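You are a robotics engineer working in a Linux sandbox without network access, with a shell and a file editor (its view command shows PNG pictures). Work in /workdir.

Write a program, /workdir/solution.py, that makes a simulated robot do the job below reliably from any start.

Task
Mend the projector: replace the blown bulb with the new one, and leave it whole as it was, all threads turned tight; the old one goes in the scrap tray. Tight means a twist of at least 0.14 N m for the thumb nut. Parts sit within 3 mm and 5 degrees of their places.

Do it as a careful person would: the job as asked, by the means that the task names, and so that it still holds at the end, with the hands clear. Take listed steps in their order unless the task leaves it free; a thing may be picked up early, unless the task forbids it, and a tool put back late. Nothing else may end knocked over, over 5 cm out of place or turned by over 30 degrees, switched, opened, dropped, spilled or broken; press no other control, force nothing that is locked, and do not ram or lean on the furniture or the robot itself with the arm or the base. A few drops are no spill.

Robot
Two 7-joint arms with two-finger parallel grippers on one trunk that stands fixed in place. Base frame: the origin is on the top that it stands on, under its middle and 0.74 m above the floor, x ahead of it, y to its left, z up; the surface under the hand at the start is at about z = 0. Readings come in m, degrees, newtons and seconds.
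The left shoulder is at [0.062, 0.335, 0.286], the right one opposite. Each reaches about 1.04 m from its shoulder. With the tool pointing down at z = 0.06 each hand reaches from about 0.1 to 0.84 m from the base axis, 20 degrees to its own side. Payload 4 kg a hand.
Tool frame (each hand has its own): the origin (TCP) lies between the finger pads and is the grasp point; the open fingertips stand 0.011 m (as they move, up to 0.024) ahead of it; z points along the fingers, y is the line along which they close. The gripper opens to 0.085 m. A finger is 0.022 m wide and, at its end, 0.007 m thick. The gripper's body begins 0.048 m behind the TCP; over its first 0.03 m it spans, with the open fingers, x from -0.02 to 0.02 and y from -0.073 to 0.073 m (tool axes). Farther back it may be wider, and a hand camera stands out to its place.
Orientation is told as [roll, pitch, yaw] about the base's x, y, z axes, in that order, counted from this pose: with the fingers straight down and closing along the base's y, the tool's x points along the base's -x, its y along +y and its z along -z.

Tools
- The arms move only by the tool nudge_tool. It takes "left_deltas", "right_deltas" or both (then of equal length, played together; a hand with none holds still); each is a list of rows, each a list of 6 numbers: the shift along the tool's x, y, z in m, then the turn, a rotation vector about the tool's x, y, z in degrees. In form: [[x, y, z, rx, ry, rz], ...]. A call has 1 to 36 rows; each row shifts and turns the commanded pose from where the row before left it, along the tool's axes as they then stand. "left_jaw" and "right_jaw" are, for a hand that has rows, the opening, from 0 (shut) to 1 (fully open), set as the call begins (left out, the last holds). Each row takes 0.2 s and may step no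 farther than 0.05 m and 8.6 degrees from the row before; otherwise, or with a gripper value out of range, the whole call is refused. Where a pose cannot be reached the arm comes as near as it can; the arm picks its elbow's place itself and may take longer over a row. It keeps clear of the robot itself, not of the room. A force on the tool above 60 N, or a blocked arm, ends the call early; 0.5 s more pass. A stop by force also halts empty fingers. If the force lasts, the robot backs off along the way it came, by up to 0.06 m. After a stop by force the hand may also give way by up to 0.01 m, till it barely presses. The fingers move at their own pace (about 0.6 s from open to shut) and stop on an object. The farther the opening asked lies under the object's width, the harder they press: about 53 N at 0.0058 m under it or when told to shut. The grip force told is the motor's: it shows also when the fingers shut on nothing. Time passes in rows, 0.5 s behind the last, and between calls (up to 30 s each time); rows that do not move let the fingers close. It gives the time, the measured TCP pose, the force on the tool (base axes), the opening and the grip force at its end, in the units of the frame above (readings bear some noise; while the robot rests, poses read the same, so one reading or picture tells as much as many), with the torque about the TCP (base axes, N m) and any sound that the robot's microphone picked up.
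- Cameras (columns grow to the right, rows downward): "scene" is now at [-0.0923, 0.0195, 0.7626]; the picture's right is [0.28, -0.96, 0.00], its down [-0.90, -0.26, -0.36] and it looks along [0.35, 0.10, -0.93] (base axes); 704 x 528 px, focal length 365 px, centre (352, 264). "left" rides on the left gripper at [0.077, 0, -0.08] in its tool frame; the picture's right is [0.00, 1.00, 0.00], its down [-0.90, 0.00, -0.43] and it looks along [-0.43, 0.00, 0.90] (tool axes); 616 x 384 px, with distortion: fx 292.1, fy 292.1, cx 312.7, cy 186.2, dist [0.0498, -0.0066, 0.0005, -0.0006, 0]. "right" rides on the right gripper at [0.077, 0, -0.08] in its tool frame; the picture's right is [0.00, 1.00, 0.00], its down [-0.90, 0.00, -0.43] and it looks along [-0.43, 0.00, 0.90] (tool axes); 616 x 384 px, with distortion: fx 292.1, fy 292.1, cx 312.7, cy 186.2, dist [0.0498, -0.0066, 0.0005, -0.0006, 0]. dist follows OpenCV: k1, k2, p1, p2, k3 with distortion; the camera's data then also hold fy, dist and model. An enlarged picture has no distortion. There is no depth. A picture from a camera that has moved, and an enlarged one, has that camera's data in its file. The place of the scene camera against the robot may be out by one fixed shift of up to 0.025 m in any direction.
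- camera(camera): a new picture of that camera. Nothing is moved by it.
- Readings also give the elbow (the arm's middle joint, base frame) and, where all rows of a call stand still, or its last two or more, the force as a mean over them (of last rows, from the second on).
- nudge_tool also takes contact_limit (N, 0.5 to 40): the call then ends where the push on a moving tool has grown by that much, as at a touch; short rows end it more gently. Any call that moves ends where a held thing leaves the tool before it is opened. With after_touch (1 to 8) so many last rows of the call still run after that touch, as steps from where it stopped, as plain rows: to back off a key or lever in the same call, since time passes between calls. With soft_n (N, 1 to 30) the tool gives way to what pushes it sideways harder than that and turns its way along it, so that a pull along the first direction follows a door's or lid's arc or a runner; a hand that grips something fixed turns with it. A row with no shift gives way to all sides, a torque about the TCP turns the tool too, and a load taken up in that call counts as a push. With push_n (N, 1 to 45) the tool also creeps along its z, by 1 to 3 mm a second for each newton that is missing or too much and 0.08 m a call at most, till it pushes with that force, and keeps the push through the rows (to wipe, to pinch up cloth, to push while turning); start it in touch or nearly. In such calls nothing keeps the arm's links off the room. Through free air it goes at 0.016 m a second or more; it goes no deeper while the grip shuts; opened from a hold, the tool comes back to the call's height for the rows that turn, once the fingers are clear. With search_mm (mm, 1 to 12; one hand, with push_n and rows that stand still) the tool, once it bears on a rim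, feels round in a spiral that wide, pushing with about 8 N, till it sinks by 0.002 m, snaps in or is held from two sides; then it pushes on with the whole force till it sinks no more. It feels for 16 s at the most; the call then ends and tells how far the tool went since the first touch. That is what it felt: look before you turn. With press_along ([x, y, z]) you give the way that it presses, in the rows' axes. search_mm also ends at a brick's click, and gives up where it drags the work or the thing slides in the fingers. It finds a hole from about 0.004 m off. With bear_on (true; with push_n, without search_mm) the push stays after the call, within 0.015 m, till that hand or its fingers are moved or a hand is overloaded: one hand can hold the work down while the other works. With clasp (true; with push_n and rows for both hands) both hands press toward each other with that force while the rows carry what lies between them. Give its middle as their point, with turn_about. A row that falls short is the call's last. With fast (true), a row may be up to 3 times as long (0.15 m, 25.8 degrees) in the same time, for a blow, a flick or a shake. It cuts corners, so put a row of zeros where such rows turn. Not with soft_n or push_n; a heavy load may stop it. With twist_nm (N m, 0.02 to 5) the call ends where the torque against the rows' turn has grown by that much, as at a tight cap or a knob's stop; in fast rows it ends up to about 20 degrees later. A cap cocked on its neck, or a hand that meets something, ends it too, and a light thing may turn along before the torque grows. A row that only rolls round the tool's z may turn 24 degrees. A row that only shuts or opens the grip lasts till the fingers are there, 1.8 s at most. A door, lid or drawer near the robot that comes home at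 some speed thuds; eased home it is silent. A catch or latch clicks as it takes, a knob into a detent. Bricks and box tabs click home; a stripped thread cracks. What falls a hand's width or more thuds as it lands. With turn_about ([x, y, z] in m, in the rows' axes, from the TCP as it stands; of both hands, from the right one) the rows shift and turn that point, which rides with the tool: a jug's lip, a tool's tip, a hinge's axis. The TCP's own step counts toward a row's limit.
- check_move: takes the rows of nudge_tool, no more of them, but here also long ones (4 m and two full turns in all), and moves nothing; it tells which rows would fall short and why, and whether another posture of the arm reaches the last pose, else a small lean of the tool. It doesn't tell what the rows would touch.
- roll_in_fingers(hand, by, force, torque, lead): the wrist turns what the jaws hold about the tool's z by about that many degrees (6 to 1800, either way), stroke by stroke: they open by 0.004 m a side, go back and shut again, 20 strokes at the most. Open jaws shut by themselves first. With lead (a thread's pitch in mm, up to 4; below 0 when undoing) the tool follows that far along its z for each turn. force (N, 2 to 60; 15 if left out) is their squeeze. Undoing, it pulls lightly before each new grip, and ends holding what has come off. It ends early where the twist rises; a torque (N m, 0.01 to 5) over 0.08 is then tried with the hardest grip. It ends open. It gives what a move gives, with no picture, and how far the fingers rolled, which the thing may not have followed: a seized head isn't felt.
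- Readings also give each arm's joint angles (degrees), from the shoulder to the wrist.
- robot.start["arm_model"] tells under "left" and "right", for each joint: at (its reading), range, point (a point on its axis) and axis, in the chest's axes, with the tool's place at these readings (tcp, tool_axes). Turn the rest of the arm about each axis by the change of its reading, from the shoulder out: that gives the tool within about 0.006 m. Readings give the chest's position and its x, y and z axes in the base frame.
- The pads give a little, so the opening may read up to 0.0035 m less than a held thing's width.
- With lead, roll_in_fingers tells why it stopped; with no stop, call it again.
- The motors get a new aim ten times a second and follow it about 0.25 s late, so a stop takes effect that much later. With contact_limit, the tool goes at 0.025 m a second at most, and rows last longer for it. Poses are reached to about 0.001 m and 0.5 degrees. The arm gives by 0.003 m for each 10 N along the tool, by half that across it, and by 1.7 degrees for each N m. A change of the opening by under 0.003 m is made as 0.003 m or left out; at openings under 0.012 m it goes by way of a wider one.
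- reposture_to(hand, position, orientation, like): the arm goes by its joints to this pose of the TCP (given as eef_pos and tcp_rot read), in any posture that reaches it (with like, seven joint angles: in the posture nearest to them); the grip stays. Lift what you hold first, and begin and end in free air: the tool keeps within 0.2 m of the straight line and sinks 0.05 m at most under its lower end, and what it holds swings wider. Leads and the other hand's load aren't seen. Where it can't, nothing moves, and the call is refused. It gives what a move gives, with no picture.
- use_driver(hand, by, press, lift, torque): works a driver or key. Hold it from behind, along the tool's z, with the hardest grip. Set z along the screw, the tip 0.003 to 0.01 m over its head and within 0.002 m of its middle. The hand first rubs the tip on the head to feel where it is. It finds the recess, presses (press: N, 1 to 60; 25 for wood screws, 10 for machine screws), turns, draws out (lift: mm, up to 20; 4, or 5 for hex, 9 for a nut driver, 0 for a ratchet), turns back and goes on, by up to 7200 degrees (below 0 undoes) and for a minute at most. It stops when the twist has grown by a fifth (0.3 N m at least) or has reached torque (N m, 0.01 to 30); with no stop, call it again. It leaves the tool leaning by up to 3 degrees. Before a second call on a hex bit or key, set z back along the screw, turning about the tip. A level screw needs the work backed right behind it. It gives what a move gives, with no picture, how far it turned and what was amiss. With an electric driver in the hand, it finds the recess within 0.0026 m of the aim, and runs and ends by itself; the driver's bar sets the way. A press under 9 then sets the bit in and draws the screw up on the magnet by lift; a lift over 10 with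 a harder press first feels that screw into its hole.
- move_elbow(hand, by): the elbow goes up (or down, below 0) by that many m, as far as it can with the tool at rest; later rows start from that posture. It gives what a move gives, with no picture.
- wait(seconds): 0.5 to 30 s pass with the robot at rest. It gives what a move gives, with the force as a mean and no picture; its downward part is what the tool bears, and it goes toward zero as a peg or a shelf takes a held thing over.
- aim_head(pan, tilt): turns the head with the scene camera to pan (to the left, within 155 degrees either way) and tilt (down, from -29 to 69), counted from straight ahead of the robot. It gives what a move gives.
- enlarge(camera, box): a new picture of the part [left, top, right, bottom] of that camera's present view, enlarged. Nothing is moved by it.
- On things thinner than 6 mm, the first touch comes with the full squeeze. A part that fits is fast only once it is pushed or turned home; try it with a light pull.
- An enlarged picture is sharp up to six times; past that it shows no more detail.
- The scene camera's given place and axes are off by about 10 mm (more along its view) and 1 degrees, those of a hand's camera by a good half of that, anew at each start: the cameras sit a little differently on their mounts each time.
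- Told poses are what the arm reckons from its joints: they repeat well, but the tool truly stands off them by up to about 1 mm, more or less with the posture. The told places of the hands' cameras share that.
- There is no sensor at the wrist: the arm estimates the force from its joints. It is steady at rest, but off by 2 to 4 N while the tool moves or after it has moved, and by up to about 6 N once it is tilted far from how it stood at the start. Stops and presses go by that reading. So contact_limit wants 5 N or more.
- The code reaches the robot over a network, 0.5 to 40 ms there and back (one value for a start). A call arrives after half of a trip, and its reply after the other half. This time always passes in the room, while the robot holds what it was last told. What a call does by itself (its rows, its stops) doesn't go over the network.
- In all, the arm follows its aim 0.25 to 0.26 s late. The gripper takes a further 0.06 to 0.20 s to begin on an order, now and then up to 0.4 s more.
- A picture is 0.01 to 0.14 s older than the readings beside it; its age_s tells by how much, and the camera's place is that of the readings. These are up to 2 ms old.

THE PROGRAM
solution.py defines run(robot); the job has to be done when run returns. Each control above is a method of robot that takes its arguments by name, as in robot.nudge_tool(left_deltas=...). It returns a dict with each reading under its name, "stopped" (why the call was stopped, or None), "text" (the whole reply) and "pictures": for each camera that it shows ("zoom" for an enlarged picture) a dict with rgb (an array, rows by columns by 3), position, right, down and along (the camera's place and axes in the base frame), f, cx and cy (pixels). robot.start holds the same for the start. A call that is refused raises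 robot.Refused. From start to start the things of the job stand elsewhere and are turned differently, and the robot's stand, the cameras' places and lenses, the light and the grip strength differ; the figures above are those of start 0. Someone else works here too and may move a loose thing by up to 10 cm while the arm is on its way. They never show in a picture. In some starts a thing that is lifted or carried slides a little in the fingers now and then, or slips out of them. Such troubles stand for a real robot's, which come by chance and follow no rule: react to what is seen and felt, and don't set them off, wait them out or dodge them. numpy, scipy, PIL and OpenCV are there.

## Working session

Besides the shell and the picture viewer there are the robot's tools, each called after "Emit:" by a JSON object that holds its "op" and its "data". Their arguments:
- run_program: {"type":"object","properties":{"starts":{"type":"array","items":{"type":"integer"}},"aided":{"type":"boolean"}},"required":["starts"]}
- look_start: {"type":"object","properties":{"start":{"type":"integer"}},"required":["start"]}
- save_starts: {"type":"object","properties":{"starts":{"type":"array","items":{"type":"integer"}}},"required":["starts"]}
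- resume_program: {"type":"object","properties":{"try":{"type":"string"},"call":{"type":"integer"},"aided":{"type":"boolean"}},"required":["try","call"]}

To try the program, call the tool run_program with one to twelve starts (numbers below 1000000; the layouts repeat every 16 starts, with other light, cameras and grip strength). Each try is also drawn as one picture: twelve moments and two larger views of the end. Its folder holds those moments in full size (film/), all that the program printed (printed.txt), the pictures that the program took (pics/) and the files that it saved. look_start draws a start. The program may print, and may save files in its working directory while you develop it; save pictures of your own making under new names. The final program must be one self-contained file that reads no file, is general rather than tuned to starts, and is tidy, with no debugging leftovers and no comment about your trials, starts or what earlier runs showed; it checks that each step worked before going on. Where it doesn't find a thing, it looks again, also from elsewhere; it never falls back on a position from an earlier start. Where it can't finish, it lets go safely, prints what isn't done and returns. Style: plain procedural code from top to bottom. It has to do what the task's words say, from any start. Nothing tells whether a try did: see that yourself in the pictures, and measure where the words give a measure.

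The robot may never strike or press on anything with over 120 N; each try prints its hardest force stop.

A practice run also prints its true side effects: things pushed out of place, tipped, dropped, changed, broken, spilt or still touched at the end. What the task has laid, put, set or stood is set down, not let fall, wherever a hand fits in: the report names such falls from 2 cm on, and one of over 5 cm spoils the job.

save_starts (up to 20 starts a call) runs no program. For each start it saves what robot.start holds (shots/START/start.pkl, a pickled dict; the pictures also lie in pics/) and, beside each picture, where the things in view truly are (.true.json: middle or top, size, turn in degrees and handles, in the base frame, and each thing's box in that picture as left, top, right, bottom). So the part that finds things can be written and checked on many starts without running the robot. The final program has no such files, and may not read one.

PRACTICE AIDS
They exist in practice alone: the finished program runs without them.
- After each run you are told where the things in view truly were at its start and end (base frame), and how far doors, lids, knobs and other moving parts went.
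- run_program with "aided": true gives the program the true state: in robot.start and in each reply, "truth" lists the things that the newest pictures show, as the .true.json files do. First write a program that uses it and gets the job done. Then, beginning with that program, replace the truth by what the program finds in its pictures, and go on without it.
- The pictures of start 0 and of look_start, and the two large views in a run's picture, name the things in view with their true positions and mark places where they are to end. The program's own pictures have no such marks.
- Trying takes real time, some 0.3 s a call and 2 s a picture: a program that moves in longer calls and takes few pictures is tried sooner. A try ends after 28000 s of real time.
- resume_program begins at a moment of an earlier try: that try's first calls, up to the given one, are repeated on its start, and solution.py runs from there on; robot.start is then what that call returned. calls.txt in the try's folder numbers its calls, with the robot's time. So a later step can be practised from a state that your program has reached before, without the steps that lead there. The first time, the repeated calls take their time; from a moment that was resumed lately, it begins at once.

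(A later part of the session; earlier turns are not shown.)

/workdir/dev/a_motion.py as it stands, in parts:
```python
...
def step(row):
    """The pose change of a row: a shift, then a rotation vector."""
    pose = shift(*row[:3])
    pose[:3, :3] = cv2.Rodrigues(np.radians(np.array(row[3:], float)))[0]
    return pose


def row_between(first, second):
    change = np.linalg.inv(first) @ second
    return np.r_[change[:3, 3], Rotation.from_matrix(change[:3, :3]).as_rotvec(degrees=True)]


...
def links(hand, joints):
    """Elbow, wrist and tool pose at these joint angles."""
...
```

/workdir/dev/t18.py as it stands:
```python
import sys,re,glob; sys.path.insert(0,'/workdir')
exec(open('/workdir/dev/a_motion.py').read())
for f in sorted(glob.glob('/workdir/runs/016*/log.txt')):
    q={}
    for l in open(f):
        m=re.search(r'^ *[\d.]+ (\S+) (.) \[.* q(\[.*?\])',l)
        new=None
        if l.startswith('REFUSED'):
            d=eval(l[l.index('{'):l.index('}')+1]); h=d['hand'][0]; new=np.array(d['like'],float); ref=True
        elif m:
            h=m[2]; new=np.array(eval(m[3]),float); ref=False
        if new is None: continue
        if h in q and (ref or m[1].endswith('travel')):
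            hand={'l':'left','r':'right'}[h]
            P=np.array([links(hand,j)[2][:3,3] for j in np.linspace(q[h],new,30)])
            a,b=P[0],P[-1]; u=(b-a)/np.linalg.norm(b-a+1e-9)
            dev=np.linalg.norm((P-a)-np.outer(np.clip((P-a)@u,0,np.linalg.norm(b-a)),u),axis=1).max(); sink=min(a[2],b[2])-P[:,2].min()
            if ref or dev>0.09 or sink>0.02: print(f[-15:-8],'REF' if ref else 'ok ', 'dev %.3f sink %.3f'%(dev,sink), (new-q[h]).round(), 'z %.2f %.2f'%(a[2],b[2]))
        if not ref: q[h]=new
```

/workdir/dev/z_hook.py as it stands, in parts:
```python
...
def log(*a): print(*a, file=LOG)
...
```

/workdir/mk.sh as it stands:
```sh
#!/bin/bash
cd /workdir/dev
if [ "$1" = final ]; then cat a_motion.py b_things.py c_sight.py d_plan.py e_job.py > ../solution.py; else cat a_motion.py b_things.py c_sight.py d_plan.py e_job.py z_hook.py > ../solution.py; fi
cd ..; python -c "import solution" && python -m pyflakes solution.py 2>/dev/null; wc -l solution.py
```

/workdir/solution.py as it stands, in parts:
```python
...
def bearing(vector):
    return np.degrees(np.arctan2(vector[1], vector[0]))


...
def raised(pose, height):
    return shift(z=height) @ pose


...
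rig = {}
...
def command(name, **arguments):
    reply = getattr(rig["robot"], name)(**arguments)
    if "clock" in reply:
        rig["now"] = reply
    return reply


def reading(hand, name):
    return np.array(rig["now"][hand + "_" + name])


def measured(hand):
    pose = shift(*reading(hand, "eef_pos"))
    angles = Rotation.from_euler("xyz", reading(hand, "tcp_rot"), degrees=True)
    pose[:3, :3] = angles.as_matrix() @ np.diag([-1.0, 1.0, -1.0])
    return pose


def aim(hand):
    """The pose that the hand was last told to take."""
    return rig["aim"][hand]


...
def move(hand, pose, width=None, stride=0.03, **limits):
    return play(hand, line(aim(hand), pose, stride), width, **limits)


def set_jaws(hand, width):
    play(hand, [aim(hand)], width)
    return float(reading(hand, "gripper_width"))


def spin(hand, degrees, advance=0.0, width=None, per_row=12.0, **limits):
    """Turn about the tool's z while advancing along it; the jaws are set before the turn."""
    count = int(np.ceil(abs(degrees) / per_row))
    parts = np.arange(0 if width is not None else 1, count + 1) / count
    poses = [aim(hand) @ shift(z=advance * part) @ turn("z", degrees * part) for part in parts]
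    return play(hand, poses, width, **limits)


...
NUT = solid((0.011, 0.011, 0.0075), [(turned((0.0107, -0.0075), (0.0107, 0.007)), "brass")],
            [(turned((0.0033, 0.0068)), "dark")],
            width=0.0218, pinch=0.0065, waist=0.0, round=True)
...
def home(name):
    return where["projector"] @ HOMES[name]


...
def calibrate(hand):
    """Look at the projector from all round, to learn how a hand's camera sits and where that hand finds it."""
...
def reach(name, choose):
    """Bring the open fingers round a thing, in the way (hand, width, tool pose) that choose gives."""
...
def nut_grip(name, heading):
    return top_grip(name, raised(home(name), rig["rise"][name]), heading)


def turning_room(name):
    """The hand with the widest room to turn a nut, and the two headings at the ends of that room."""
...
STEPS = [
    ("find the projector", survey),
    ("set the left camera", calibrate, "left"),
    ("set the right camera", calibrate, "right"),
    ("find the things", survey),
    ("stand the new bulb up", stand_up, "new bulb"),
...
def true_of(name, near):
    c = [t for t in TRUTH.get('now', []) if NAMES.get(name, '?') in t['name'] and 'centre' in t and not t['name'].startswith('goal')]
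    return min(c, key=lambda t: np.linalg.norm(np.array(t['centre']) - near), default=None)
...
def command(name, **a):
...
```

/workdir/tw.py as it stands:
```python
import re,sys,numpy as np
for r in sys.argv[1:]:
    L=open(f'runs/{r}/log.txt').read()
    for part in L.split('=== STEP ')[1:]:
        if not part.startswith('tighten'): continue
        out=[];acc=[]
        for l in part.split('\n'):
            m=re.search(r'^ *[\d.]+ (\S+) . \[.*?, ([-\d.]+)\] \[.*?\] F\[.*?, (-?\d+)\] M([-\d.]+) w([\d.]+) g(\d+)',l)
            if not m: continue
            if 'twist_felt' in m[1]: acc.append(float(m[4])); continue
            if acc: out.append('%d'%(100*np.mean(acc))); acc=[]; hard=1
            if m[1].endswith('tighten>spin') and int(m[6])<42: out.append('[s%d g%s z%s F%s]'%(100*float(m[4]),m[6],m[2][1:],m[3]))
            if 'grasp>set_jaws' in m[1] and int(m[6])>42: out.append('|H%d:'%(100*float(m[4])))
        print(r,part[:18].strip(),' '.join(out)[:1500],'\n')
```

```bash
cd /workdir && for s in 2 3 5 6; do echo == $s; awk '/=== STEP stand_up/{f=1} /=== STEP take_nut/{f=0} f' runs/016_start$s/log.txt | grep -E "travel|REFUSED|lift " | sed -E 's/F\[.*q\[/q[/; s/stand_up>//' | cut -c1-190; done
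```

```text
== 2
  91.3 pick_up>reach>travel r [300.5, 167.8, 88.8] [0.1, -29.9, 114.1] q[49, 41, 0, 101, -50, 36, -74]  
 100.2 find>viewpoints>travel r [295.9, 177.9, 250.4] [0.0, 0.0, 180.0] q[65, 37, 0, 65, 0, 78, -65]  
 106.6 pick_up>reach>travel r [317.0, 69.1, 89.5] [0.1, -30.1, 109.7] q[38, 35, -1, 115, -58, 33, -59]  
 114.6 pick_up>lift r [317.1, 69.9, 44.3] [0.0, -30.0, 109.3] q[36, 42, -5, 116, -66, 27, -49]  
 115.8 pick_up>lift r [317.0, 68.9, 88.9] [0.0, -30.0, 109.3] q[39, 35, -1, 115, -58, 33, -59]  
 119.5 set_on_table>bring>travel r [317.2, 68.5, 189.5] [0.2, -30.1, 109.4] q[39, 24, 0, 109, -42, 45, -80]  
 127.5 set_on_table>bring>travel r [303.3, 293.8, 100.8] [-0.4, 60.1, -80.4] q[49, 53, -3, 103, 65, -44, -24]  
 143.8 find>viewpoints>travel>retire>travel r [735.2, -102.7, 398.4] [30.8, 43.1, -133.6] q[23, 25, -3, 79, 34, 31, -14]  
 148.2 find>viewpoints>travel>retire>travel r [419.4, -329.9, 600.2] [0.2, 20.0, 179.8] q[2, 0, 2, 54, 0, 106, 0]  
 150.6 find>viewpoints>travel l [408.0, 316.3, 424.0] [0.4, 10.1, -179.7] q[1, -3, -1, 88, 0, 84, -2]  
 152.8 find>viewpoints>travel l [300.3, 309.8, 249.5] [0.2, 0.1, 179.9] q[1, -5, -3, 123, 0, 62, -4]  
== 3
  87.9 pick_up>reach>travel l [351.6, 110.9, 484.9] [0.2, 1.0, 142.8] q[33, 8, -4, 65, 0, 106, 0]  
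  90.2 pick_up>reach>travel l [153.5, 7.3, 384.1] [0.6, -17.8, 105.9] q[71, 16, -3, 76, 0, 106, 0]  
  93.4 pick_up>reach>travel l [228.8, -211.8, 86.1] [-0.1, 0.0, 75.6] q[72, 47, -2, 77, 2, 56, 30]  
 101.5 pick_up>lift l [234.0, -209.3, 42.8] [0.2, 0.1, 75.2] q[71, 51, -1, 79, 1, 50, 32]  
 102.6 pick_up>lift l [234.2, -208.8, 87.3] [0.2, 0.1, 75.2] q[71, 47, -2, 78, 1, 56, 32]  
 111.3 set_on_table>bring>travel l [183.9, -198.2, 193.8] [11.6, -2.8, 121.7] q[70, 37, -1, 77, -13, 67, -7]  
 113.8 set_on_table>bring>travel l [301.4, -120.6, 409.0] [3.0, 15.6, 95.9] q[54, 18, -2, 68, -9, 81, 29]  
 116.7 set_on_table>bring>travel l [558.5, 218.1, 409.4] [2.9, 15.7, 144.8] q[6, 18, 0, 68, -10, 82, 30]  
 120.7 set_on_table>bring>travel l [511.0, 286.3, 86.6] [0.0, 0.3, 79.8] q[4, 35, -1, 103, 0, 42, 95]  
 139.4 pick_up>reach>travel l [440.2, 298.9, 155.3] [2.9, -24.9, -147.2] q[-6, 35, 1, 94, -14, 73, -20]  
 141.3 pick_up>reach>travel l [508.0, 291.9, 88.6] [-0.2, -29.9, -100.8] q[-13, 43, 0, 96, -32, 59, -44]  
 148.8 pick_up>lift l [507.8, 292.3, 44.5] [-0.1, -29.8, -100.5] q[-14, 47, -1, 98, -34, 53, -41]  
 149.9 pick_up>lift l [507.4, 292.2, 90.1] [-0.1, -29.8, -100.5] q[-13, 42, 0, 97, -32, 59, -44]  
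REFUSED set_on_table>bring>travel reposture_to {'hand': 'left', 'position': [0.5371, 0.2384, 0.1384], 'orientation': [16.82, 61.18, 105.82], 'like': [-20.3, 53.7, 0.0, 90.1, -55.5, 80.6, 137
REFUSED recover>set_on_table>bring>travel reposture_to {'hand': 'left', 'position': [0.5143, 0.2211, 0.1913], 'orientation': [9.07, 79.85, 88.66], 'like': [-20.5, 59.3, 0.0, 85.2, -58.6, 98.
 166.2 recover>set_on_table>bring>travel l [419.5, 330.5, 600.0] [0.1, 19.9, -179.8] q[-2, 0, -2, 54, 0, 106, 0]  
 169.9 recover>set_on_table>bring>travel l [625.1, -107.1, 503.8] [-5.9, 50.3, 128.6] q[34, 23, -2, 62, -9, 45, 17]  
 173.8 recover>set_on_table>bring>travel l [393.2, -494.8, 378.5] [-55.6, 69.5, 57.8] q[69, 46, -1, 70, -19, -15, 35]  
 175.4 recover>set_on_table>bring>travel l [362.4, -492.3, 472.6] [-82.1, 41.7, 26.6] q[71, 40, 1, 69, -5, -13, 52]  
 178.1 recover>set_on_table>bring>travel l [292.0, -425.0, 100.6] [0.4, 59.9, 120.2] q[79, 57, 0, 88, -36, -29, 22]  
== 5
  90.0 pick_up>reach>travel l [434.1, 433.6, 297.0] [3.9, -5.2, -156.9] q[-18, 15, 2, 91, -5, 79, -3]  
  92.4 pick_up>reach>travel l [225.1, 410.8, 88.9] [0.1, -30.0, -128.5] q[-38, 30, 1, 128, -9, 52, -6]  
 100.5 pick_up>lift l [228.3, 408.8, 44.4] [-0.2, -29.7, -129.4] q[-37, 38, 0, 129, -10, 43, -5]  
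 101.8 pick_up>lift l [227.5, 408.3, 89.6] [-0.2, -29.7, -129.3] q[-36, 30, 1, 128, -9, 52, -6]  
 104.7 set_on_table>bring>travel l [269.0, 518.3, 89.4] [0.1, -29.8, -100.3] q[-54, 36, 2, 112, -15, 60, -13]  
 118.4 pick_up>reach>travel>retire>travel l [419.7, 329.5, 600.5] [-0.1, 20.0, 179.9] q[-6, 0, -6, 54, 0, 106, 0]  
 121.5 pick_up>reach>travel r [590.0, 129.4, 396.9] [-4.1, 33.2, -134.1] q[36, 32, -1, 56, -10, 60, 12]  
 124.7 pick_up>reach>travel r [269.1, 506.3, 87.7] [-0.2, 45.1, -98.8] q[73, 64, -2, 58, -16, 14, 22]  
 132.7 pick_up>lift r [267.7, 504.9, 42.4] [0.6, 44.7, -98.2] q[73, 68, -3, 58, -16, 10, 23]  
 134.0 pick_up>lift r [267.5, 505.3, 87.2] [0.6, 44.6, -98.2] q[74, 64, -1, 58, -17, 14, 22]  
REFUSED set_on_table>bring>travel reposture_to {'hand': 'right', 'position': [0.4968, 0.365, 0.27], 'orientation': [-0.22, -58.69, 99.83], 'like': [42.1, 55.6, 0.0, 51.6, -63.4, 53.7, -90.9]
REFUSED recover>set_on_table>bring>travel reposture_to {'hand': 'right', 'position': [0.3076, 0.2976, 0.1045], 'orientation': [0.23, -45.3, 119.84], 'like': [50.7, 53.2, 0.0, 80.3, -63.0, 48
REFUSED recover>set_on_table>bring>travel reposture_to {'hand': 'right', 'position': [0.3114, 0.2409, 0.1045], 'orientation': [0.23, -45.3, 139.84], 'like': [45.6, 57.0, 0.0, 70.9, -50.2, 67
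 165.0 recover>set_on_table>bring>travel r [312.8, 382.2, 204.0] [-36.8, -2.1, -162.1] q[61, 51, 3, 57, -39, 53, -23]  
 168.3 recover>set_on_table>bring>travel r [307.6, 237.3, 104.6] [0.3, -45.1, 119.6] q[47, 49, 0, 91, -66, 48, -57]  
== 6
  92.5 pick_up>reach>travel l [281.3, -254.1, 349.9] [-27.1, 8.6, 3.7] q[58, 28, -4, 69, -19, 63, 119]  
  93.9 pick_up>reach>travel l [226.0, -246.9, 207.4] [-14.7, -1.4, -16.9] q[68, 35, -3, 78, -7, 54, 130]  
  95.6 pick_up>reach>travel l [276.2, -118.8, 90.7] [10.0, -0.1, -1.5] q[65, 45, -3, 82, 7, 62, 110]  
 104.6 pick_up>lift l [279.5, -116.5, 46.2] [10.1, 0.0, -3.5] q[64, 49, -4, 84, 9, 56, 111]  
 105.7 pick_up>lift l [279.4, -116.3, 91.5] [10.0, 0.0, -3.5] q[65, 44, -3, 83, 8, 62, 112]  
 109.4 set_on_table>bring>travel l [286.3, -189.4, 111.0] [-1.9, -1.4, 2.5] q[64, 44, -5, 79, 5, 55, 108]  
 117.0 set_on_table>bring>travel l [264.9, -255.2, 91.7] [0.1, 0.1, 139.7] q[70, 53, 0, 63, 0, 64, -30]  
 137.7 pick_up>reach>travel l [291.7, -272.0, 135.3] [-5.2, -32.0, -35.9] q[75, 40, -2, 93, 44, 25, 104]  
 138.8 pick_up>reach>travel l [264.6, -253.0, 88.7] [0.1, -29.9, -40.3] q[80, 43, 1, 96, 48, 24, 99]  
 147.0 pick_up>lift l [263.2, -253.6, 44.2] [0.0, -30.4, -40.6] q[85, 48, 7, 98, 52, 17, 92]  
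 148.1 pick_up>lift l [263.4, -253.2, 89.8] [0.0, -30.4, -40.6] q[80, 42, 1, 97, 49, 24, 98]  
 153.5 set_on_table>bring>travel l [314.3, -343.5, 341.1] [-32.9, -45.6, -23.2] q[70, 27, -2, 90, 30, 11, 120]  
 158.2 set_on_table>bring>travel l [373.5, -490.6, 385.6] [-86.8, 46.7, 28.1] q[72, 47, 0, 76, -14, -32, 55]  
 160.6 set_on_table>bring>travel l [321.9, -426.5, 101.0] [-0.3, 59.4, 119.7] q[76, 58, 0, 86, -33, -26, 22]  
```

```bash
cd /workdir && python - <<'E'
s=open('dev/t18.py').read()
s=s.replace("            if ref or dev>0.09 or sink>0.02: print(","""            T=[links(hand,j)[2] for j in np.linspace(q[h],new,30)]
            ang=sum(np.linalg.norm(row_between(x,y)[3:]) for x,y in zip(T,T[1:])); tot=row_between(T[0],T[-1])
            od=max(np.linalg.norm(row_between(T[0]@step(tot*i/29),T[i])[3:]) for i in range(30))
            if ref or ang>120: print('ang %.0f tot %.0f od %.0f'%(ang,np.linalg.norm(tot[3:]),od),""")
open('dev/t18.py','w').write(s)
E
python dev/t18.py | sort -k6 -n | tail -22
```

```text
ang 138 tot 138 od 1 _start6 ok  dev 0.002 sink 0.000 [   6.    9.    5.  -16.   -5.    9. -138.] z 0.11 0.09
ang 153 tot 153 od 2 _start5 REF dev 0.030 sink 0.003 [-25.  -2.  -4.  27. -46.  20. -84.] z 0.21 0.10
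ang 140 tot 140 od 3 _start5 REF dev 0.045 sink 0.000 [-30.   6.  -7.  32. -36.  21. -72.] z 0.33 0.10
ang 155 tot 155 od 4 _start5 ok  dev 0.023 sink 0.000 [ -15.   -2.   23.   21.   -5.  -36. -118.] z 0.23 0.15
ang 136 tot 136 od 6 _start3 ok  dev 0.013 sink 0.000 [ -10.    0.    3.   -9.  -16.   31. -114.] z 0.09 0.15
ang 141 tot 141 od 6 _start5 ok  dev 0.052 sink 0.000 [ 21. -35.  -4.  -1.  72.  12.  55.] z 0.10 0.32
ang 142 tot 141 od 6 _start5 ok  dev 0.027 sink 0.008 [   0.    8.   29.   -7.   -5.  -32. -113.] z 0.24 0.23
ang 147 tot 147 od 6 _start6 ok  dev 0.064 sink 0.000 [ 36. -21.  -2. -13. -31.  20. 103.] z 0.30 0.51
ang 158 tot 158 od 7 _start6 ok  dev 0.033 sink 0.000 [-21.  45. -13. -41.   5.   7. 163.] z 0.26 0.08
ang 133 tot 133 od 8 _start6 ok  dev 0.075 sink 0.000 [-33.  27.   5.  29.  27. -17. -86.] z 0.57 0.29
ang 169 tot 169 od 8 _start5 REF dev 0.040 sink 0.000 [ -32.   -8.    1.   -6.  -46.   40. -113.] z 0.08 0.27
ang 140 tot 139 od 9 _start6 ok  dev 0.042 sink 0.000 [ 31.  19.   3.  21.   4.   1. 106.] z 0.50 0.19
ang 146 tot 144 od 9 _start3 ok  dev 0.042 sink 0.000 [ 24. -18.  -7. -21.  -9.   3. 116.] z 0.14 0.31
ang 178 tot 177 od 10 _start6 ok  dev 0.034 sink 0.001 [  5. -13.  -1.  31.  44. -39. 134.] z 0.10 0.13
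ang 171 tot 170 od 11 _start6 ok  dev 0.124 sink 0.000 [ 57.  28.  -5.  15. -19. -43. 119.] z 0.60 0.35
ang 139 tot 138 od 12 _start3 ok  dev 0.089 sink 0.000 [ 32. -15.  -5. -33. -57.  25.  93.] z 0.22 0.47
ang 169 tot 165 od 16 _start3 REF dev 0.014 sink 0.000 [ -7.  12.   0.  -7. -24.  22. 182.] z 0.09 0.14
ang 181 tot 174 od 25 _start2 ok  dev 0.192 sink 0.000 [ 10.  29.  -3.  -6. 107. -89.  56.] z 0.19 0.09
ang 186 tot 178 od 27 _start3 REF dev 0.028 sink 0.000 [ -8.  17.   0. -12. -27.  40. 192.] z 0.09 0.19
```

```bash
cd /workdir && python - <<'E'
import cv2,glob,numpy as np
a=[cv2.imread(sorted(glob.glob(f'runs/016_start{s}/pics/*scene.png'))[1]) for s in (3,5)]
cv2.imwrite('pics/a.png',np.hstack(a))
E
cat dev/off.py; cat dev/t9.py | head -60
```

```text
import json,glob,os,re,pickle,sys,time
def loadpic(path):
    path=path.replace('.png','').replace('.json','')
    j=json.load(open(path+'.json')); j['rgb']=cv2.imread(path+'.png')[...,::-1].copy(); return j
def loadview(path,cam=None):
    p=loadpic(path); cam=cam or re.search(r'_(left|right|scene|zoom)',os.path.basename(path)).group(1)
    v=make_view(cam,p); v['bgr']=p['rgb'][...,::-1].copy(); v['path']=path; return v
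def reset():
    rig['camera error']={c:np.zeros(6) for c in('left','right','scene')}; rig['false leads']={}; rig['cast']={}; where.clear(); mounted.clear(); mounted.update(('hood','front nut','rear nut','old bulb'))
reset()
TRUE={}
for s in range(16):
    T={}
    for f in glob.glob(f'/workdir/shots/{s}/pics/*.true.json'):
        for t in json.load(open(f))['things']: T[t['name']]=t
    TRUE[s]=T
TRAYS={0:(.249,.281,-81),1:(.161,-.178,95),2:(.064,-.166,99),3:(.276,.303,-79),4:(.211,.302,-66),5:(.214,-.192,82),6:(.307,.287,-82),7:(.272,-.321,96),8:(.23,-.156,116),9:(.272,-.173,87),10:(.125,-.179,117),11:(.085,-.185,96),12:(.202,.254,-93),13:(.198,-.143,103),14:(.228,-.203,64),15:(.26,.287,-101)}
RUNS=sorted(glob.glob('/workdir/runs/01[23]_start*'),key=lambda r:int(r.split('start')[-1])%16)
def startno(r): return int(r.split('start')[-1])
def pics(r): return sorted(p for p in glob.glob(r+'/pics/*.png') if '/000_' not in p)
def true_projector(s):
    t=TRUE[s%16]['lamp hood']; return shift(t['centre'][0],t['centre'][1],0)@turn('z',t['yaw']+180)
def true_world(s):
    b=TRUE[s%16]['new bulb']; t=TRAYS[s%16]; P=true_projector(s)
    return {'projector':P,'new bulb':shift(*b['centre'][:2],.0125)@turn('z',b['yaw']+180)@turn('y',90),'tray':shift(t[0],t[1],.014)@turn('z',t[2]),'holder':P@shift(-.21,.01,.009)}
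def rectify(v,T,z,ur,vr,res):
    u,w=np.meshgrid(np.arange(*ur,res),np.arange(vr[1],vr[0],-res))
    px=project(v,apply(T,np.c_[u.ravel(),w.ravel(),np.full(u.size,z)])).reshape(*u.shape,2)
    return sample(v['bgr'],px)
def tile(ims,cols):
    H=max(i.shape[0] for i in ims);W=max(i.shape[1] for i in ims); rows=(len(ims)+cols-1)//cols
    M=np.zeros((rows*H,cols*W,3),np.uint8)
    for k,i in enumerate(ims):
        r,c=divmod(k,cols); M[r*H:r*H+i.shape[0],c*W:c*W+i.shape[1]]=i
    return M
def overlay(v,name,pose,im=None,k=1):
    if im is None: im=cv2.resize(v['bgr'],None,fx=k,fy=k)
    for pts,_ in pieces(name,'parts')+pieces(name,'details'):
        for u in project(v,outline(v,apply(pose,pts))[0]): cv2.circle(im,tuple(int(round((a+.5)*k-.5)) for a in u),0 if k==1 else 1,(255,0,255),-1)
    return im
def yawof(P): return bearing(P[:3,0]) if upright(P) else bearing(P[:3,2])
np.set_printoptions(precision=4,suppress=True,linewidth=160)
for f in ('a_motion','b_things','c_sight','d_plan','off'): exec(open(f'/workdir/dev/{f}.py').read())
V=int(os.environ.get('V',0))
R14={startno(r)%16:r for r in glob.glob('/workdir/runs/014_start*')}
SAME={8:9,11:1,14:1,15:3}
def fake_now(poses):
    now={}
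    for h,p in poses.items():
        now[h+'_eef_pos']=p[:3,3]; now[h+'_tcp_rot']=Rotation.from_matrix(p[:3,:3]@np.diag([-1.,1,-1])).as_euler('xyz',degrees=True)
        now[h+'_gripper_width']=.085; now[h+'_joint angles']=posture(h,p)
    rig['now']=now; rig['aim']=dict(poses)
def mapimg():
    im=np.zeros(MAP_SIZE+(3,),np.uint8); im[room['free']>0]=(90,140,190); im[room['obstacles'][1][1]==0]=(255,255,255); im[room['obstacles'][0][1]==0]=(128,128,128)
    return im
def desc(t): 
    return '(%.2f,%.2f) h%4.0f l%3.0f r%3.0f'%(t[0,3],t[1,3],bearing(np.cross(t[:3,1],[0,0,-1])),np.degrees(np.arcsin(-t[2,0])),np.degrees(np.arcsin(t[2,1])))
def setup(s):
    reset(); s0=SAME.get(s,s); where.update(true_world(s0)); rig.update({'failed postures':{h:[] for h in SIDE},'bad spots':[],'hand':None})
    for n in mounted: where[n]=home(n)
    fake_now({h:rest_pose(h) for h in SIDE}); W=[loadview(p) for p in pics(R14[s0])[:5]]
    map_room(dict(zip(('scene','left','right'),W[2:])),{'left':W[0],'right':W[1]}); where.update(true_world(s))
def RT(*a):
    if os.environ.get('NR'): return [reading(a[0],'joint angles')]
    try: return route(*a)
    except RuntimeError as e: return None
def sim(name,goalf,verbose=True):
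    t=time.time(); goals=goalf(name); t1=time.time()
    try: hand,width,tool=plan(name,goals)
    except RuntimeError as e: print('   ',name,'FAIL',len(goals),where[name][:2,3]); return False
    hold=hold_in(tool,name,width)
    ar=surroundings(hand,name); c,goal=best_goal(ar,name,width,hold,goals); gear=gripper_balls(width+SLACK)
    t2=goal@np.linalg.inv(hold); L=lift_for(name); t3=time.time()
    if hand!=rig['hand']: fake_now({h:rest_pose(h) for h in SIDE})
    r1=RT(hand,raised(tool,HOVER),gear,None)
    fake_now({hand:raised(tool,L),other(hand):rest_pose(other(hand))})
    r2=RT(hand,raised(t2,L),np.r_[gripper_balls(width),placed(hold,cover(SHAPES[name]['blocks'],.02))],name)
    fake_now({hand:raised(t2,L),other(hand):rest_pose(other(hand))})
    hz=lambda r:'NOROUTE' if r is None else '%d/%d/%.2f'%(len(r)-1,sum(strides(a,b) for a,b in zip(r,r[1:])),max(links(hand,q)[2][2,3] for q in r))
    if (verbose and V) or V>1 or r1 is None or r2 is None: print('    %-9s %-5s w%2.0f %s e%.2f -> %s e%.2f c%.1f tilt %3.0f n%d %s %s %.1f+%.1f+%.1fs'%(name,hand,width*1e3,desc(tool),effort(ar,tool,gear),desc(t2),effort(ar,t2,gear),c,np.degrees(np.arccos(goal[2,2])),len(goals)//18,hz(r1),hz(r2),t1-t,t3-t1,time.time()-t3))
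    where[name]=goal; mounted.discard(name); rig['hand']=hand
    if goalf is to_projector: mounted.add(name)
    return True
if __name__=='__main__':
  ims=[]
  for s in range(16):
    if len(sys.argv)>1 and str(s) not in sys.argv[1:]: continue
    setup(s); print(s); im=cv2.resize(mapimg(),None,fx=3,fy=3,interpolation=0)
    for k in range(3):
        if not upright(where['new bulb']):
            px=(apply(where['new bulb'],box(*SHAPES['new bulb']['blocks'][0]))[:,1::-1]-MAP_CORNER[::-1])/CELL*3+1
            cv2.polylines(im,[cv2.convexHull(px.astype(np.int32))],True,(255,0,0),1)
            sim('new bulb',to_table)
    for n in('front nut','rear nut','hood'): sim(n,to_table,False)
    sim('old bulb',to_tray)
    for n,p in where.items():
        px=(apply(p,np.concatenate([box(*b) for b in SHAPES[n]['blocks']]))[:,1::-1]-MAP_CORNER[::-1])/CELL*3+1
        cv2.polylines(im,[cv2.convexHull(px.astype(np.int32))],True,(0,255,0) if n=='new bulb' else (0,0,255),1)
    for n in('new bulb','hood','front nut','rear nut'): sim(n,to_projector,False)
    im=np.ascontiguousarray(im[210:480,120:560][::-1,::-1]); cv2.putText(im,str(s),(5,20),0,.7,(0,255,0),2); ims.append(im)
  cv2.imwrite('/workdir/pics/t9.png',tile(ims,4))
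```

View /workdir/pics/a.png

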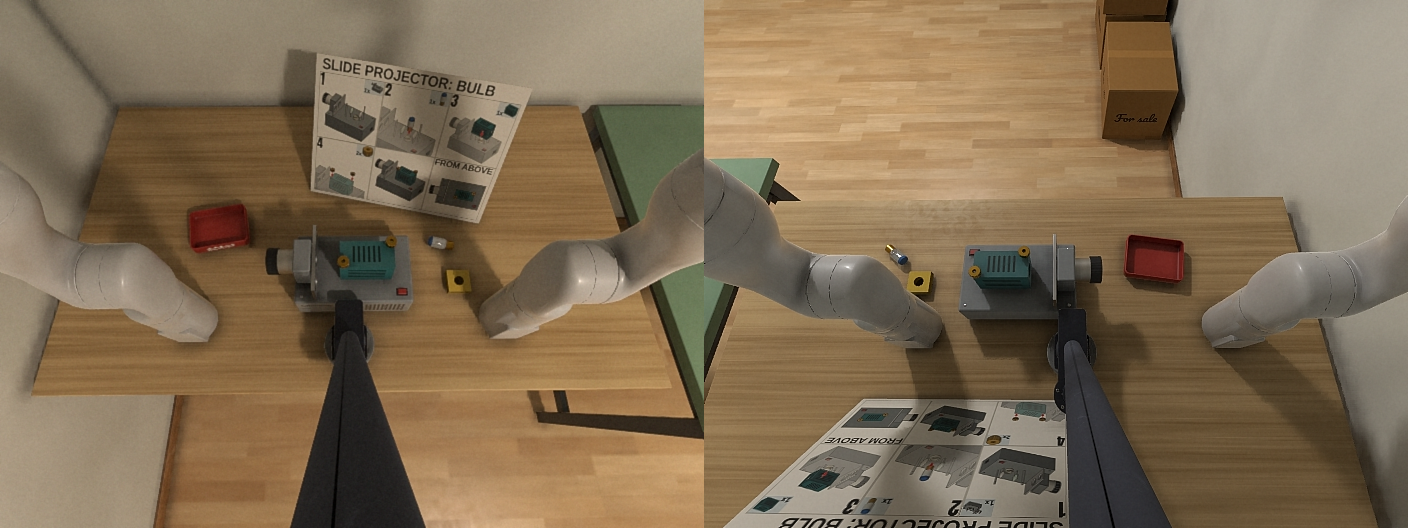

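```bash
cd /workdir && cat > dev/t18.py <<'E'
import sys,re,glob; sys.path.insert(0,'/workdir')
exec(open('/workdir/dev/a_motion.py').read())
A=lambda a,b: np.degrees(np.arccos(np.clip(a@b,-1,1)))
for f in sorted(glob.glob('/workdir/runs/%s*/log.txt'%sys.argv[1])):
    q={}
    for l in open(f):
        m=re.search(r'^ *[\d.]+ (\S+) (.) \[.* q(\[.*?\])',l)
        new=None
        if l.startswith('REFUSED'):
            d=eval(l[l.index('{'):l.index('}')+1]); h=d['hand'][0]; new=np.array(d['like'],float); ref=True
        elif m:
            h=m[2]; new=np.array(eval(m[3]),float); ref=False
        if new is None: continue
        if h in q and (ref or m[1].endswith('bring>travel')):
            hand={'l':'left','r':'right'}[h]
            T=[links(hand,j)[2] for j in np.linspace(q[h],new,30)]
            G=np.array([t[2,:3] for t in T]); tot=A(G[0],G[-1])
            arc=np.linspace(G[0],G[-1],50); arc/=np.linalg.norm(arc,axis=1,keepdims=True)
            dev=max(A(arc,g).min() for g in G); ends=max(min(A(g,G[0]),A(g,G[-1])) for g in G)
            if ref or tot>25: print(f[-15:-8],'REF' if ref else 'ok ', 'gtot %.0f gdev %.0f ends %.0f path %.0f'%(tot,dev,ends,sum(A(a,b) for a,b in zip(G,G[1:]))), (new-q[h]).round())
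        if not ref: q[h]=new
E
python dev/t18.py 016
```

```text
_start2 ok  gtot 89 gdev 24 ends 49 path 101 [ 10.  29.  -3.  -6. 107. -89.  56.]
_start3 REF gtot 92 gdev 43 ends 59 path 127 [ -7.  12.   0.  -7. -24.  22. 182.]
_start3 REF gtot 110 gdev 56 ends 69 path 151 [ -8.  17.   0. -12. -27.  40. 192.]
_start3 ok  gtot 50 gdev 15 ends 29 path 61 [ 11. -42.  -2. -43.  32.  47.  44.]
_start3 ok  gtot 31 gdev 1 ends 15 path 31 [ 36.  23.   0.   8.  -9. -61.  17.]
_start3 ok  gtot 30 gdev 2 ends 14 path 30 [ 35.  23.   1.   8. -10. -60.  18.]
_start3 ok  gtot 31 gdev 1 ends 15 path 31 [ 2. -6.  2. -1. 14.  2. 17.]
_start3 ok  gtot 51 gdev 4 ends 26 path 52 [  8.  17.  -1.  19. -31. -16. -30.]
_start3 ok  gtot 29 gdev 3 ends 14 path 29 [-42.  -5. -16.  33.  36. -10. -37.]
_start3 ok  gtot 28 gdev 1 ends 14 path 28 [-10.  10.  -2.  -4. -29. -25.  -6.]
_start5 REF gtot 104 gdev 43 ends 63 path 131 [ -32.   -8.    1.   -6.  -46.   40. -113.]
_start5 REF gtot 90 gdev 35 ends 54 path 114 [-25.  -2.  -4.  27. -46.  20. -84.]
_start5 REF gtot 90 gdev 30 ends 51 path 108 [-30.   6.  -7.  32. -36.  21. -72.]
_start5 ok  gtot 57 gdev 7 ends 29 path 59 [-15.  -2.  -5.  33. -26.  -6. -33.]
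_start5 ok  gtot 55 gdev 9 ends 28 path 58 [-14.  -2.  -3.  34. -27.  -5. -34.]
_start5 ok  gtot 29 gdev 11 ends 17 path 39 [   0.    8.   29.   -7.   -5.  -32. -113.]
_start5 ok  gtot 29 gdev 3 ends 15 path 30 [  6.   8.   1.   9.  -8.  11. -24.]
_start5 ok  gtot 79 gdev 14 ends 41 path 84 [-24.  20.   3.  10.  -1.  53. -33.]
_start5 ok  gtot 35 gdev 2 ends 17 path 35 [  8.   4.   0.  10.   8.  20. -13.]
_start5 ok  gtot 26 gdev 0 ends 13 path 26 [  6.  -7.  -1. -16.  -1.  -3.   3.]
_start5 ok  gtot 26 gdev 2 ends 13 path 27 [ 25.  10.  -1. -24.   2.  40. -22.]
_start6 ok  gtot 29 gdev 2 ends 14 path 29 [-10. -15.  -3.  -7. -19. -13.  22.]
_start6 ok  gtot 104 gdev 12 ends 51 path 107 [  2.  20.   2. -14. -44. -43. -65.]
_start6 ok  gtot 50 gdev 2 ends 25 path 50 [  4.  11.   0.  10. -19.   6. -33.]
_start6 ok  gtot 37 gdev 0 ends 18 path 37 [-22. -19.   0.  -8.  26.  -8.  -3.]
_start6 ok  gtot 35 gdev 6 ends 18 path 38 [-35.  12. -23.  29.   1.   7. -38.]
_start6 ok  gtot 35 gdev 17 ends 24 path 53 [-33.  27.   5.  29.  27. -17. -86.]
_start6 ok  gtot 30 gdev 1 ends 15 path 30 [ -6.  13.  -3.  -7. -16. -31.   4.]
_start6 ok  gtot 52 gdev 19 ends 31 path 69 [  4. -25.   2. -22.   5.  -4.  98.]
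_start6 ok  gtot 52 gdev 1 ends 25 path 52 [11. 16.  2. 14. -2. 22.  0.]
_start6 ok  gtot 49 gdev 13 ends 27 path 58 [ -8.  -4.   4. -20.  -1. -24. -68.]
_start6 ok  gtot 34 gdev 6 ends 17 path 37 [ -6.  22.  -4.  19.   8.  -8. -52.]
_start6 ok  gtot 45 gdev 15 ends 26 path 57 [  3. -26.   0. -23.   1.   5.  87.]
_start6 ok  gtot 52 gdev 4 ends 26 path 53 [ 11.  22.   1.  15.  -8.  15. -12.]
_start6 ok  gtot 44 gdev 13 ends 25 path 54 [-15.  -9.   3. -12.   1. -25. -72.]
_start6 ok  gtot 33 gdev 7 ends 18 path 37 [ -1.  20.   2.  20.   9.  -8. -54.]
_start6 ok  gtot 36 gdev 13 ends 22 path 47 [ -1. -23.  -3. -17.   4.   5.  90.]
_start6 ok  gtot 30 gdev 3 ends 15 path 31 [ 38.  -5.  -4.   1.  -3.  -2. -44.]
_start6 ok  gtot 33 gdev 3 ends 17 path 34 [ 43.  -6.   2.   1.  -2.  -2. -44.]
_start6 ok  gtot 49 gdev 15 ends 28 path 60 [16. 18.  0. 20.  3. 11. 77.]
_start6 ok  gtot 38 gdev 2 ends 18 path 38 [ -8.  -3.   4. -19.  -8. -15.  -8.]
_start6 ok  gtot 43 gdev 15 ends 25 path 55 [-17.  22. -16.  22.  -4.   0. -93.]
_start6 ok  gtot 32 gdev 10 ends 18 path 40 [ -2. -20.  -3. -18.  22.  12.  67.]
_start6 ok  gtot 63 gdev 1 ends 30 path 63 [11. 18.  0. 17.  1. 28. -1.]
_start6 ok  gtot 49 gdev 14 ends 28 path 59 [ 15. -14.  -8. -20. -42.   5.  75.]
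_start6 ok  gtot 36 gdev 1 ends 17 path 36 [33. 23.  4. -5. 34. -2. -8.]
```

```bash
cd /workdir && grep -n "roll_in_fingers\|twist_nm" dev/*.py | cut -c1-200; grep -il "rolled" runs/*/printed.txt runs/*/log.txt 2>/dev/null | head; grep -h -i "rolled" runs/*/printed.txt runs/*/log.txt 2>/dev/null | cut -c1-600 | head -12; python tw.py 016_start5 016_start6 | cut -c1-1300
```

```text
dev/e1.py:19:        r=call('roll_in_fingers',hand='left',by=-720,lead=-1.0,force=25); brief('left','roll')
dev/e2.py:21:        r=call('roll_in_fingers',hand='left',by=-720,lead=-1.0,force=25); brief('left','roll')
dev/e3.py:24:        r=call('roll_in_fingers',hand='left',by=-1800,lead=-1.0,force=25); brief('left','roll')
runs/003_start0/printed.txt
runs/004_start0/printed.txt
runs/005_start0/printed.txt
roll t 15.0 left [0.2628, 0.0571, 0.3171] [1.1, 0.3, -122.6] F [0.3, -0.1, -0.8] M [0.12, 0.02, -0.08] w 0.0 42.8 q [10.7, 63.4, -126.6, 99.1, 54.9, 117.4, 175.3] | the jaws are shut, and hold nothing | fingers rolled: 0.0 ; strokes: 0 ; stopped: the jaws are shut, and hold nothing
roll t 109.1 left [0.1704, -0.0804, 0.1765] [-0.4, -0.3, 159.6] F [0.9, -1.2, -0.9] M [0.22, 0.11, 0.02] w 0.0319 0.1 q [74.2, 24.2, -0.8, 101.5, 0.4, 54.7, -54.7] | None | fingers rolled: -720.0 ; strokes: 6
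roll t 180.8 left [0.171, -0.0809, 0.1794] [-0.7, -0.5, 159.4] F [0.6, -0.5, -1.3] M [0.2, 0.1, -0.01] w 0.0323 0.0 q [74.2, 24.3, -0.8, 100.7, 0.4, 55.8, -54.5] | None | fingers rolled: -720.0 ; strokes: 6
roll t 252.1 left [0.1704, -0.0805, 0.1812] [-1.0, -0.8, 159.3] F [0.1, -0.4, -1.3] M [0.15, 0.01, -0.06] w 0.0323 0.1 q [73.9, 24.3, -1.1, 100.3, 0.5, 56.6, -54.5] | None | fingers rolled: -720.0 ; strokes: 6
roll t 261.1 left [0.1707, -0.0807, 0.1868] [0.2, 1.2, -61.0] F [0.7, -0.5, -1.4] M [0.08, 0.07, -0.1] w 0.0212 52.7 q [104.3, 27.7, 42.8, 100.9, -21.0, 61.0, -172.9] | it has come off its thread and is still held | fingers rolled: -140.0 ; strokes: 2 ; stopped: it has come off its thread and is still held
roll t 356.3 left [0.1303, 0.0094, 0.1756] [-0.1, -0.4, -50.0] F [-0.9, -0.5, -0.6] M [0.11, -0.03, 0.05] w 0.0323 0.1 q [131.0, 22.7, 70.4, 120.9, -26.9, 53.8, -175.5] | None | fingers rolled: -761.0 ; strokes: 6
roll t 430.1 left [0.1302, 0.0095, 0.1774] [0.0, -0.8, -40.1] F [0.6, -0.7, -0.4] M [0.05, 0.06, 0.04] w 0.0323 0.0 q [136.8, 29.9, 82.8, 121.1, -34.8, 59.1, -175.7] | None | fingers rolled: -730.0 ; strokes: 5
roll t 501.2 left [0.1298, 0.01, 0.1839] [0.4, -0.5, -40.6] F [0.4, -0.1, -1.3] M [0.02, 0.08, -0.14] w 0.0221 52.9 q [138.3, 33.3, 88.0, 120.2, -37.2, 63.5, -171.7] | it has come off its thread and is still held | fingers rolled: -720.0 ; strokes: 5 ; stopped: it has come off its thread and is still held
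016_start5 tighten front nut [s5 g17 z79.9 F3] [s2 g17 z79.3 F4] [s2 g21 z78.3 F3] [s5 g16 z76.4 F1] [s9 g17 z77.5 F2] [s2 g16 z76.2 F3] [s-2 g16 z74.9 F1] [s6 g17 z74.9 F2] [s5 g17 z75.0 F0] [s3 g21 z74.3 F1] [s15 g16 z72.6 F1] [s11 g20 z72.6 F1] |H-12: 11 11 12 6 1 3 18 21 [s-1 g18 z72.6 F1] |H-1: 18 16 9 10 -3 -7 -9 1 [s16 g18 z72.5 F1] |H-6: -6 -4 0 0 3 -6 -5 -11 [s16 g16 z72.4 F1] |H-4: 5 11 -3 13 21 14 25 3 [s16 g20 z72.8 F2] |H-9: 4 -7 -5 -4 12 22 14 13 [s23 g20 z72.6 F1] |H7: 17 -2 -13 -13 -2 6 5 4 [s11 g20 z72.6 F-1] |H2: -3 3 -12 -9 7 19 16 22 [s0 g20 z72.7 F1] |H1: 6 -1 -11 -11 -10 16 8 13 [s5 g20 z72.4 F0] |H-5: 0 1 -8 -12 3 15 20 20 [s2 g20 z72.9 F0] |H8: 14 6 0 10 -1 20 19 9 [s15 g15 z72.6 F0] |H-3: 16 0 -2 -12 -8 18 18 16 [s16 g20 z72.5 F0] |H12: 21 17 3 -2 -5 6 25 35 

016_start5 tighten rear nut [s-2 g17 z79.4 F2] [s11 g17 z79.1 F1] [s-1 g21 z78.6 F0] [s8 g17 z78.1 F1] [s-2 g16 z77.5 F1] [s4 g17 z76.4 F-1] [s8 g17 z76.5 F1] [s9 g16 z75.0 F0] [s4 g17 z74.9 F1] [s2 g17 z74.8 F1] [s19 g23 z74.1 F-1] [s4 g17 z72.6 F-2] |H-3: 14 24 24 4 16 20 10 9 [s38 g17 z72.5 F-2] |H-12: 10 28 

016_start6 tighten front nut [s10 g20 z79.6 F4] [s5 g24 z79.3 F4] [s1 g24 z78.1 F1] [s3 g25 z77.8 F3] [s1 g25 z77.6 F2] [s17 g25 z76.8 F4] [s4 g24 z76.2 F3] [s-1 g25 z75.6 F4] [s4 g25 z74.9 F3] [s20 g24 z74.9 F5] [s11 g25 z72.7 F0] [s14 g24 z72.3 F1] |H2: 8 -5 5 2 16 28 

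016_start6 tighten rear nut [s16 g20 z79.7 F3] [s-6 g25 z79.0 F4] [s2 g23 z78.3 F2] [s7 g24 z78.5 F5] [s22 g25 z77.7 F5] [s6 g23 z76.9 F4] [s19 g23 z75.4 F1] [s6 g25 z76.1 F5] [s17 g24 z75.3 F4] [s8 g25 z74.4 F4] [s16 g24 z72.6 F2] [s14 g24 z72.6 F2] |H6: 0 15 9 14 19 30 
```

```bash
cd /workdir && cat > dev/x_nut.py <<'E'

def Y(tag, hand):
    r = rig['robot'].camera(camera=hand); TRUTH['now'] = r.get('truth') or []
    t = true_of('front nut', home('front nut')[:3, 3])
    n = rig['now']
    log('NUT %-10s hand %.1f nut %s z %s M %s F %s g%.0f w%.1f | %s %s' % (tag, bearing(measured(hand)[:3, 0]), t and t.get('yaw'), t and t['centre'][2], reading(hand, 'moment').tolist(), reading(hand, 'wrist_force').round().tolist(), reading(hand, 'grasp_force'), 1e3 * reading(hand, 'gripper_width'), n['stopped'], [l for l in n['text'].split('\n') if 'heard' in l or 'roll' in l or 'twist' in l or 'strok' in l]))
def experiment():
    name = 'front nut'; W = NUT['width']
    hand, low, high = turning_room(name)
    reach(name, lambda: (hand, W, nut_grip(name, (low + high) / 2)))
    mid = aim(hand)
    def back():
        set_jaws(hand, W + 0.009); rig['aim'][hand] = measured(hand); move(hand, mid)
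    Y('start', hand)
    for i in range(6): spin(hand, 5); Y('open+', hand)
    back(); set_jaws(hand, 0); Y('grip', hand)
    for i in range(10): spin(hand, -3); Y('undo', hand)
    for i in range(16): spin(hand, 3); Y('tighten', hand)
    command('wait', seconds=2); Y('waited', hand)
    def loosen():
        back(); Y('opened', hand); set_jaws(hand, 0); spin(hand, -70); Y('loosened', hand); back()
    loosen(); spin(hand, -60); set_jaws(hand, W - 0.004); spin(hand, 160); Y('soft', hand)
    for tw, per in ((0.15, 4), (0.25, 4), (0.25, 12), (0.35, 4)):
        loosen(); spin(hand, -60); set_jaws(hand, 0); Y('grip', hand); spin(hand, 95, per_row=per, twist_nm=tw); Y('tw%.2f/%d' % (tw, per), hand)
    loosen()
    command('roll_in_fingers', hand=hand, by=150, force=15, torque=0.2, lead=1); Y('roll', hand)
    rig['aim'][hand] = measured(hand)
    back(); spin(hand, -60); set_jaws(hand, 0); spin(hand, 120); Y('hardslip', hand); back(); Y('end', hand)
    move(hand, raised(aim(hand), 0.06))
def cal1(): calibrate(turning_room('front nut')[0])
STEPS[:] = [('a', survey), ('b', cal1), ('c', experiment)]
def attempt(action, *a):
    try: action(*a); return True
    except Exception: log(traceback.format_exc()); print(traceback.format_exc()[-250:]); raise SystemExit(0)
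E
./mk.sh && cat dev/x_nut.py >> solution.py && python -c "import solution"
```

```text
1656 solution.py
```

Emit:
{"op": "run_program", "data": {"starts": [0,5,7,9], "aided": true}}

```text
start 0: the program ran to its end; ended at 203 s after 182 calls; force stops 0; side effects: none; picture: runs/017_start0/film.png
truly, at the start (base frame, m): lamp hood middle [0.15, -0.035, 0.113], turned -90.0 degrees; new bulb middle [0.045, -0.24, 0.013], turned 155.0 degrees; thumb nut middle [0.13, 0.01, 0.155], turned -90.0 degrees; thumb nut middle [0.17, -0.08, 0.155], turned -90.0 degrees; proj scrap top [0.249, 0.281, 0.004], turned -81.0 degrees; leaflet middle [0.405, -0.067, 0.133], turned -97.0 degrees; slide projector middle [0.15, 0.014, 0.08], turned -90.0 degrees; scrap tray middle [0.249, 0.281, 0.014], turned -81.0 degrees; bulb holder middle [0.14, -0.245, 0.009], turned -90.0 degrees
truly, at the end (base frame, m): lamp hood middle [0.143, -0.036, 0.113], turned -92.0 degrees; new bulb middle [0.045, -0.24, 0.013], turned 155.0 degrees; thumb nut middle [0.124, 0.009, 0.155], turned -113.0 degrees; thumb nut middle [0.162, -0.082, 0.155], turned -92.0 degrees; proj scrap top [0.249, 0.281, 0.004], turned -81.0 degrees; slide projector middle [0.144, 0.013, 0.08], turned -92.0 degrees; leaflet middle [0.405, -0.067, 0.133], turned -97.0 degrees; bulb holder middle [0.14, -0.245, 0.009], turned -90.0 degrees; scrap tray middle [0.249, 0.281, 0.014], turned -81.0 degrees
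The projector is mended.

start 5: the program ran to its end; ended at 199 s after 185 calls; force stops 0; side effects: none; picture: runs/017_start5/film.png
truly, at the start (base frame, m): lamp hood middle [0.15, 0.135, 0.113], turned 90.0 degrees; new bulb middle [0.229, 0.41, 0.013], turned 51.0 degrees; thumb nut middle [0.17, 0.09, 0.155], turned 90.0 degrees; thumb nut middle [0.13, 0.18, 0.155], turned 90.0 degrees; proj scrap top [0.214, -0.192, 0.004], turned 82.0 degrees
truly, at the end (base frame, m): lamp hood middle [0.15, 0.135, 0.113], turned 90.0 degrees; new bulb middle [0.229, 0.41, 0.013], turned 51.0 degrees; thumb nut middle [0.17, 0.09, 0.155], turned 68.0 degrees; thumb nut middle [0.13, 0.18, 0.155], turned 90.0 degrees; proj scrap top [0.214, -0.192, 0.004], turned 82.0 degrees; slide projector middle [0.15, 0.086, 0.08], turned 90.0 degrees; bulb holder middle [0.16, 0.345, 0.009], turned 90.0 degrees; scrap tray middle [0.214, -0.192, 0.014], turned 82.0 degrees; leaflet middle [-0.185, 0.216, 0.133], turned 90.0 degrees
The projector is mended.

start 7: the program ran to its end; ended at 192 s after 184 calls; force stops 0; side effects: none; picture: runs/017_start7/film.png
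truly, at the start (base frame, m): lamp hood middle [0.2, -0.015, 0.113], turned 90.0 degrees; new bulb middle [0.109, 0.146, 0.013], turned 90.0 degrees; thumb nut middle [0.22, -0.06, 0.155], turned 90.0 degrees; thumb nut middle [0.18, 0.03, 0.155], turned 90.0 degrees; proj scrap top [0.272, -0.321, 0.004], turned 96.0 degrees; scrap tray middle [0.272, -0.321, 0.014], turned 96.0 degrees; slide projector middle [0.2, -0.064, 0.08], turned 90.0 degrees
truly, at the end (base frame, m): lamp hood middle [0.2, -0.015, 0.113], turned 90.0 degrees; new bulb middle [0.109, 0.146, 0.013], turned 90.0 degrees; thumb nut middle [0.22, -0.06, 0.155], turned 71.0 degrees; thumb nut middle [0.18, 0.03, 0.155], turned 90.0 degrees; proj scrap top [0.272, -0.321, 0.004], turned 96.0 degrees; slide projector middle [0.2, -0.064, 0.08], turned 90.0 degrees; bulb holder middle [0.21, 0.195, 0.009], turned 90.0 degrees; scrap tray middle [0.272, -0.321, 0.014], turned 96.0 degrees; leaflet middle [-0.175, -0.037, 0.133], turned 96.0 degrees
The projector is mended.

start 9: the program ran to its end; ended at 200 s after 184 calls; force stops 0; side effects: none; picture: runs/017_start9/film.png
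truly, at the start (base frame, m): lamp hood middle [0.2, 0.185, 0.113], turned 90.0 degrees; new bulb middle [0.29, 0.315, 0.013], turned -13.0 degrees; thumb nut middle [0.22, 0.14, 0.155], turned 90.0 degrees; thumb nut middle [0.18, 0.23, 0.155], turned 90.0 degrees; proj scrap top [0.272, -0.173, 0.004], turned 87.0 degrees; slide projector middle [0.2, 0.136, 0.08], turned 90.0 degrees; bulb holder middle [0.21, 0.395, 0.009], turned 90.0 degrees
truly, at the end (base frame, m): lamp hood middle [0.2, 0.185, 0.113], turned 90.0 degrees; new bulb middle [0.29, 0.315, 0.013], turned -13.0 degrees; thumb nut middle [0.22, 0.14, 0.155], turned 70.0 degrees; thumb nut middle [0.18, 0.23, 0.155], turned 90.0 degrees; proj scrap top [0.272, -0.173, 0.004], turned 87.0 degrees; slide projector middle [0.2, 0.136, 0.08], turned 90.0 degrees; bulb holder middle [0.21, 0.395, 0.009], turned 90.0 degrees; scrap tray middle [0.272, -0.173, 0.014], turned 87.0 degrees; leaflet middle [-0.157, 0.252, 0.133], turned 92.0 degrees
The projector is mended.
```

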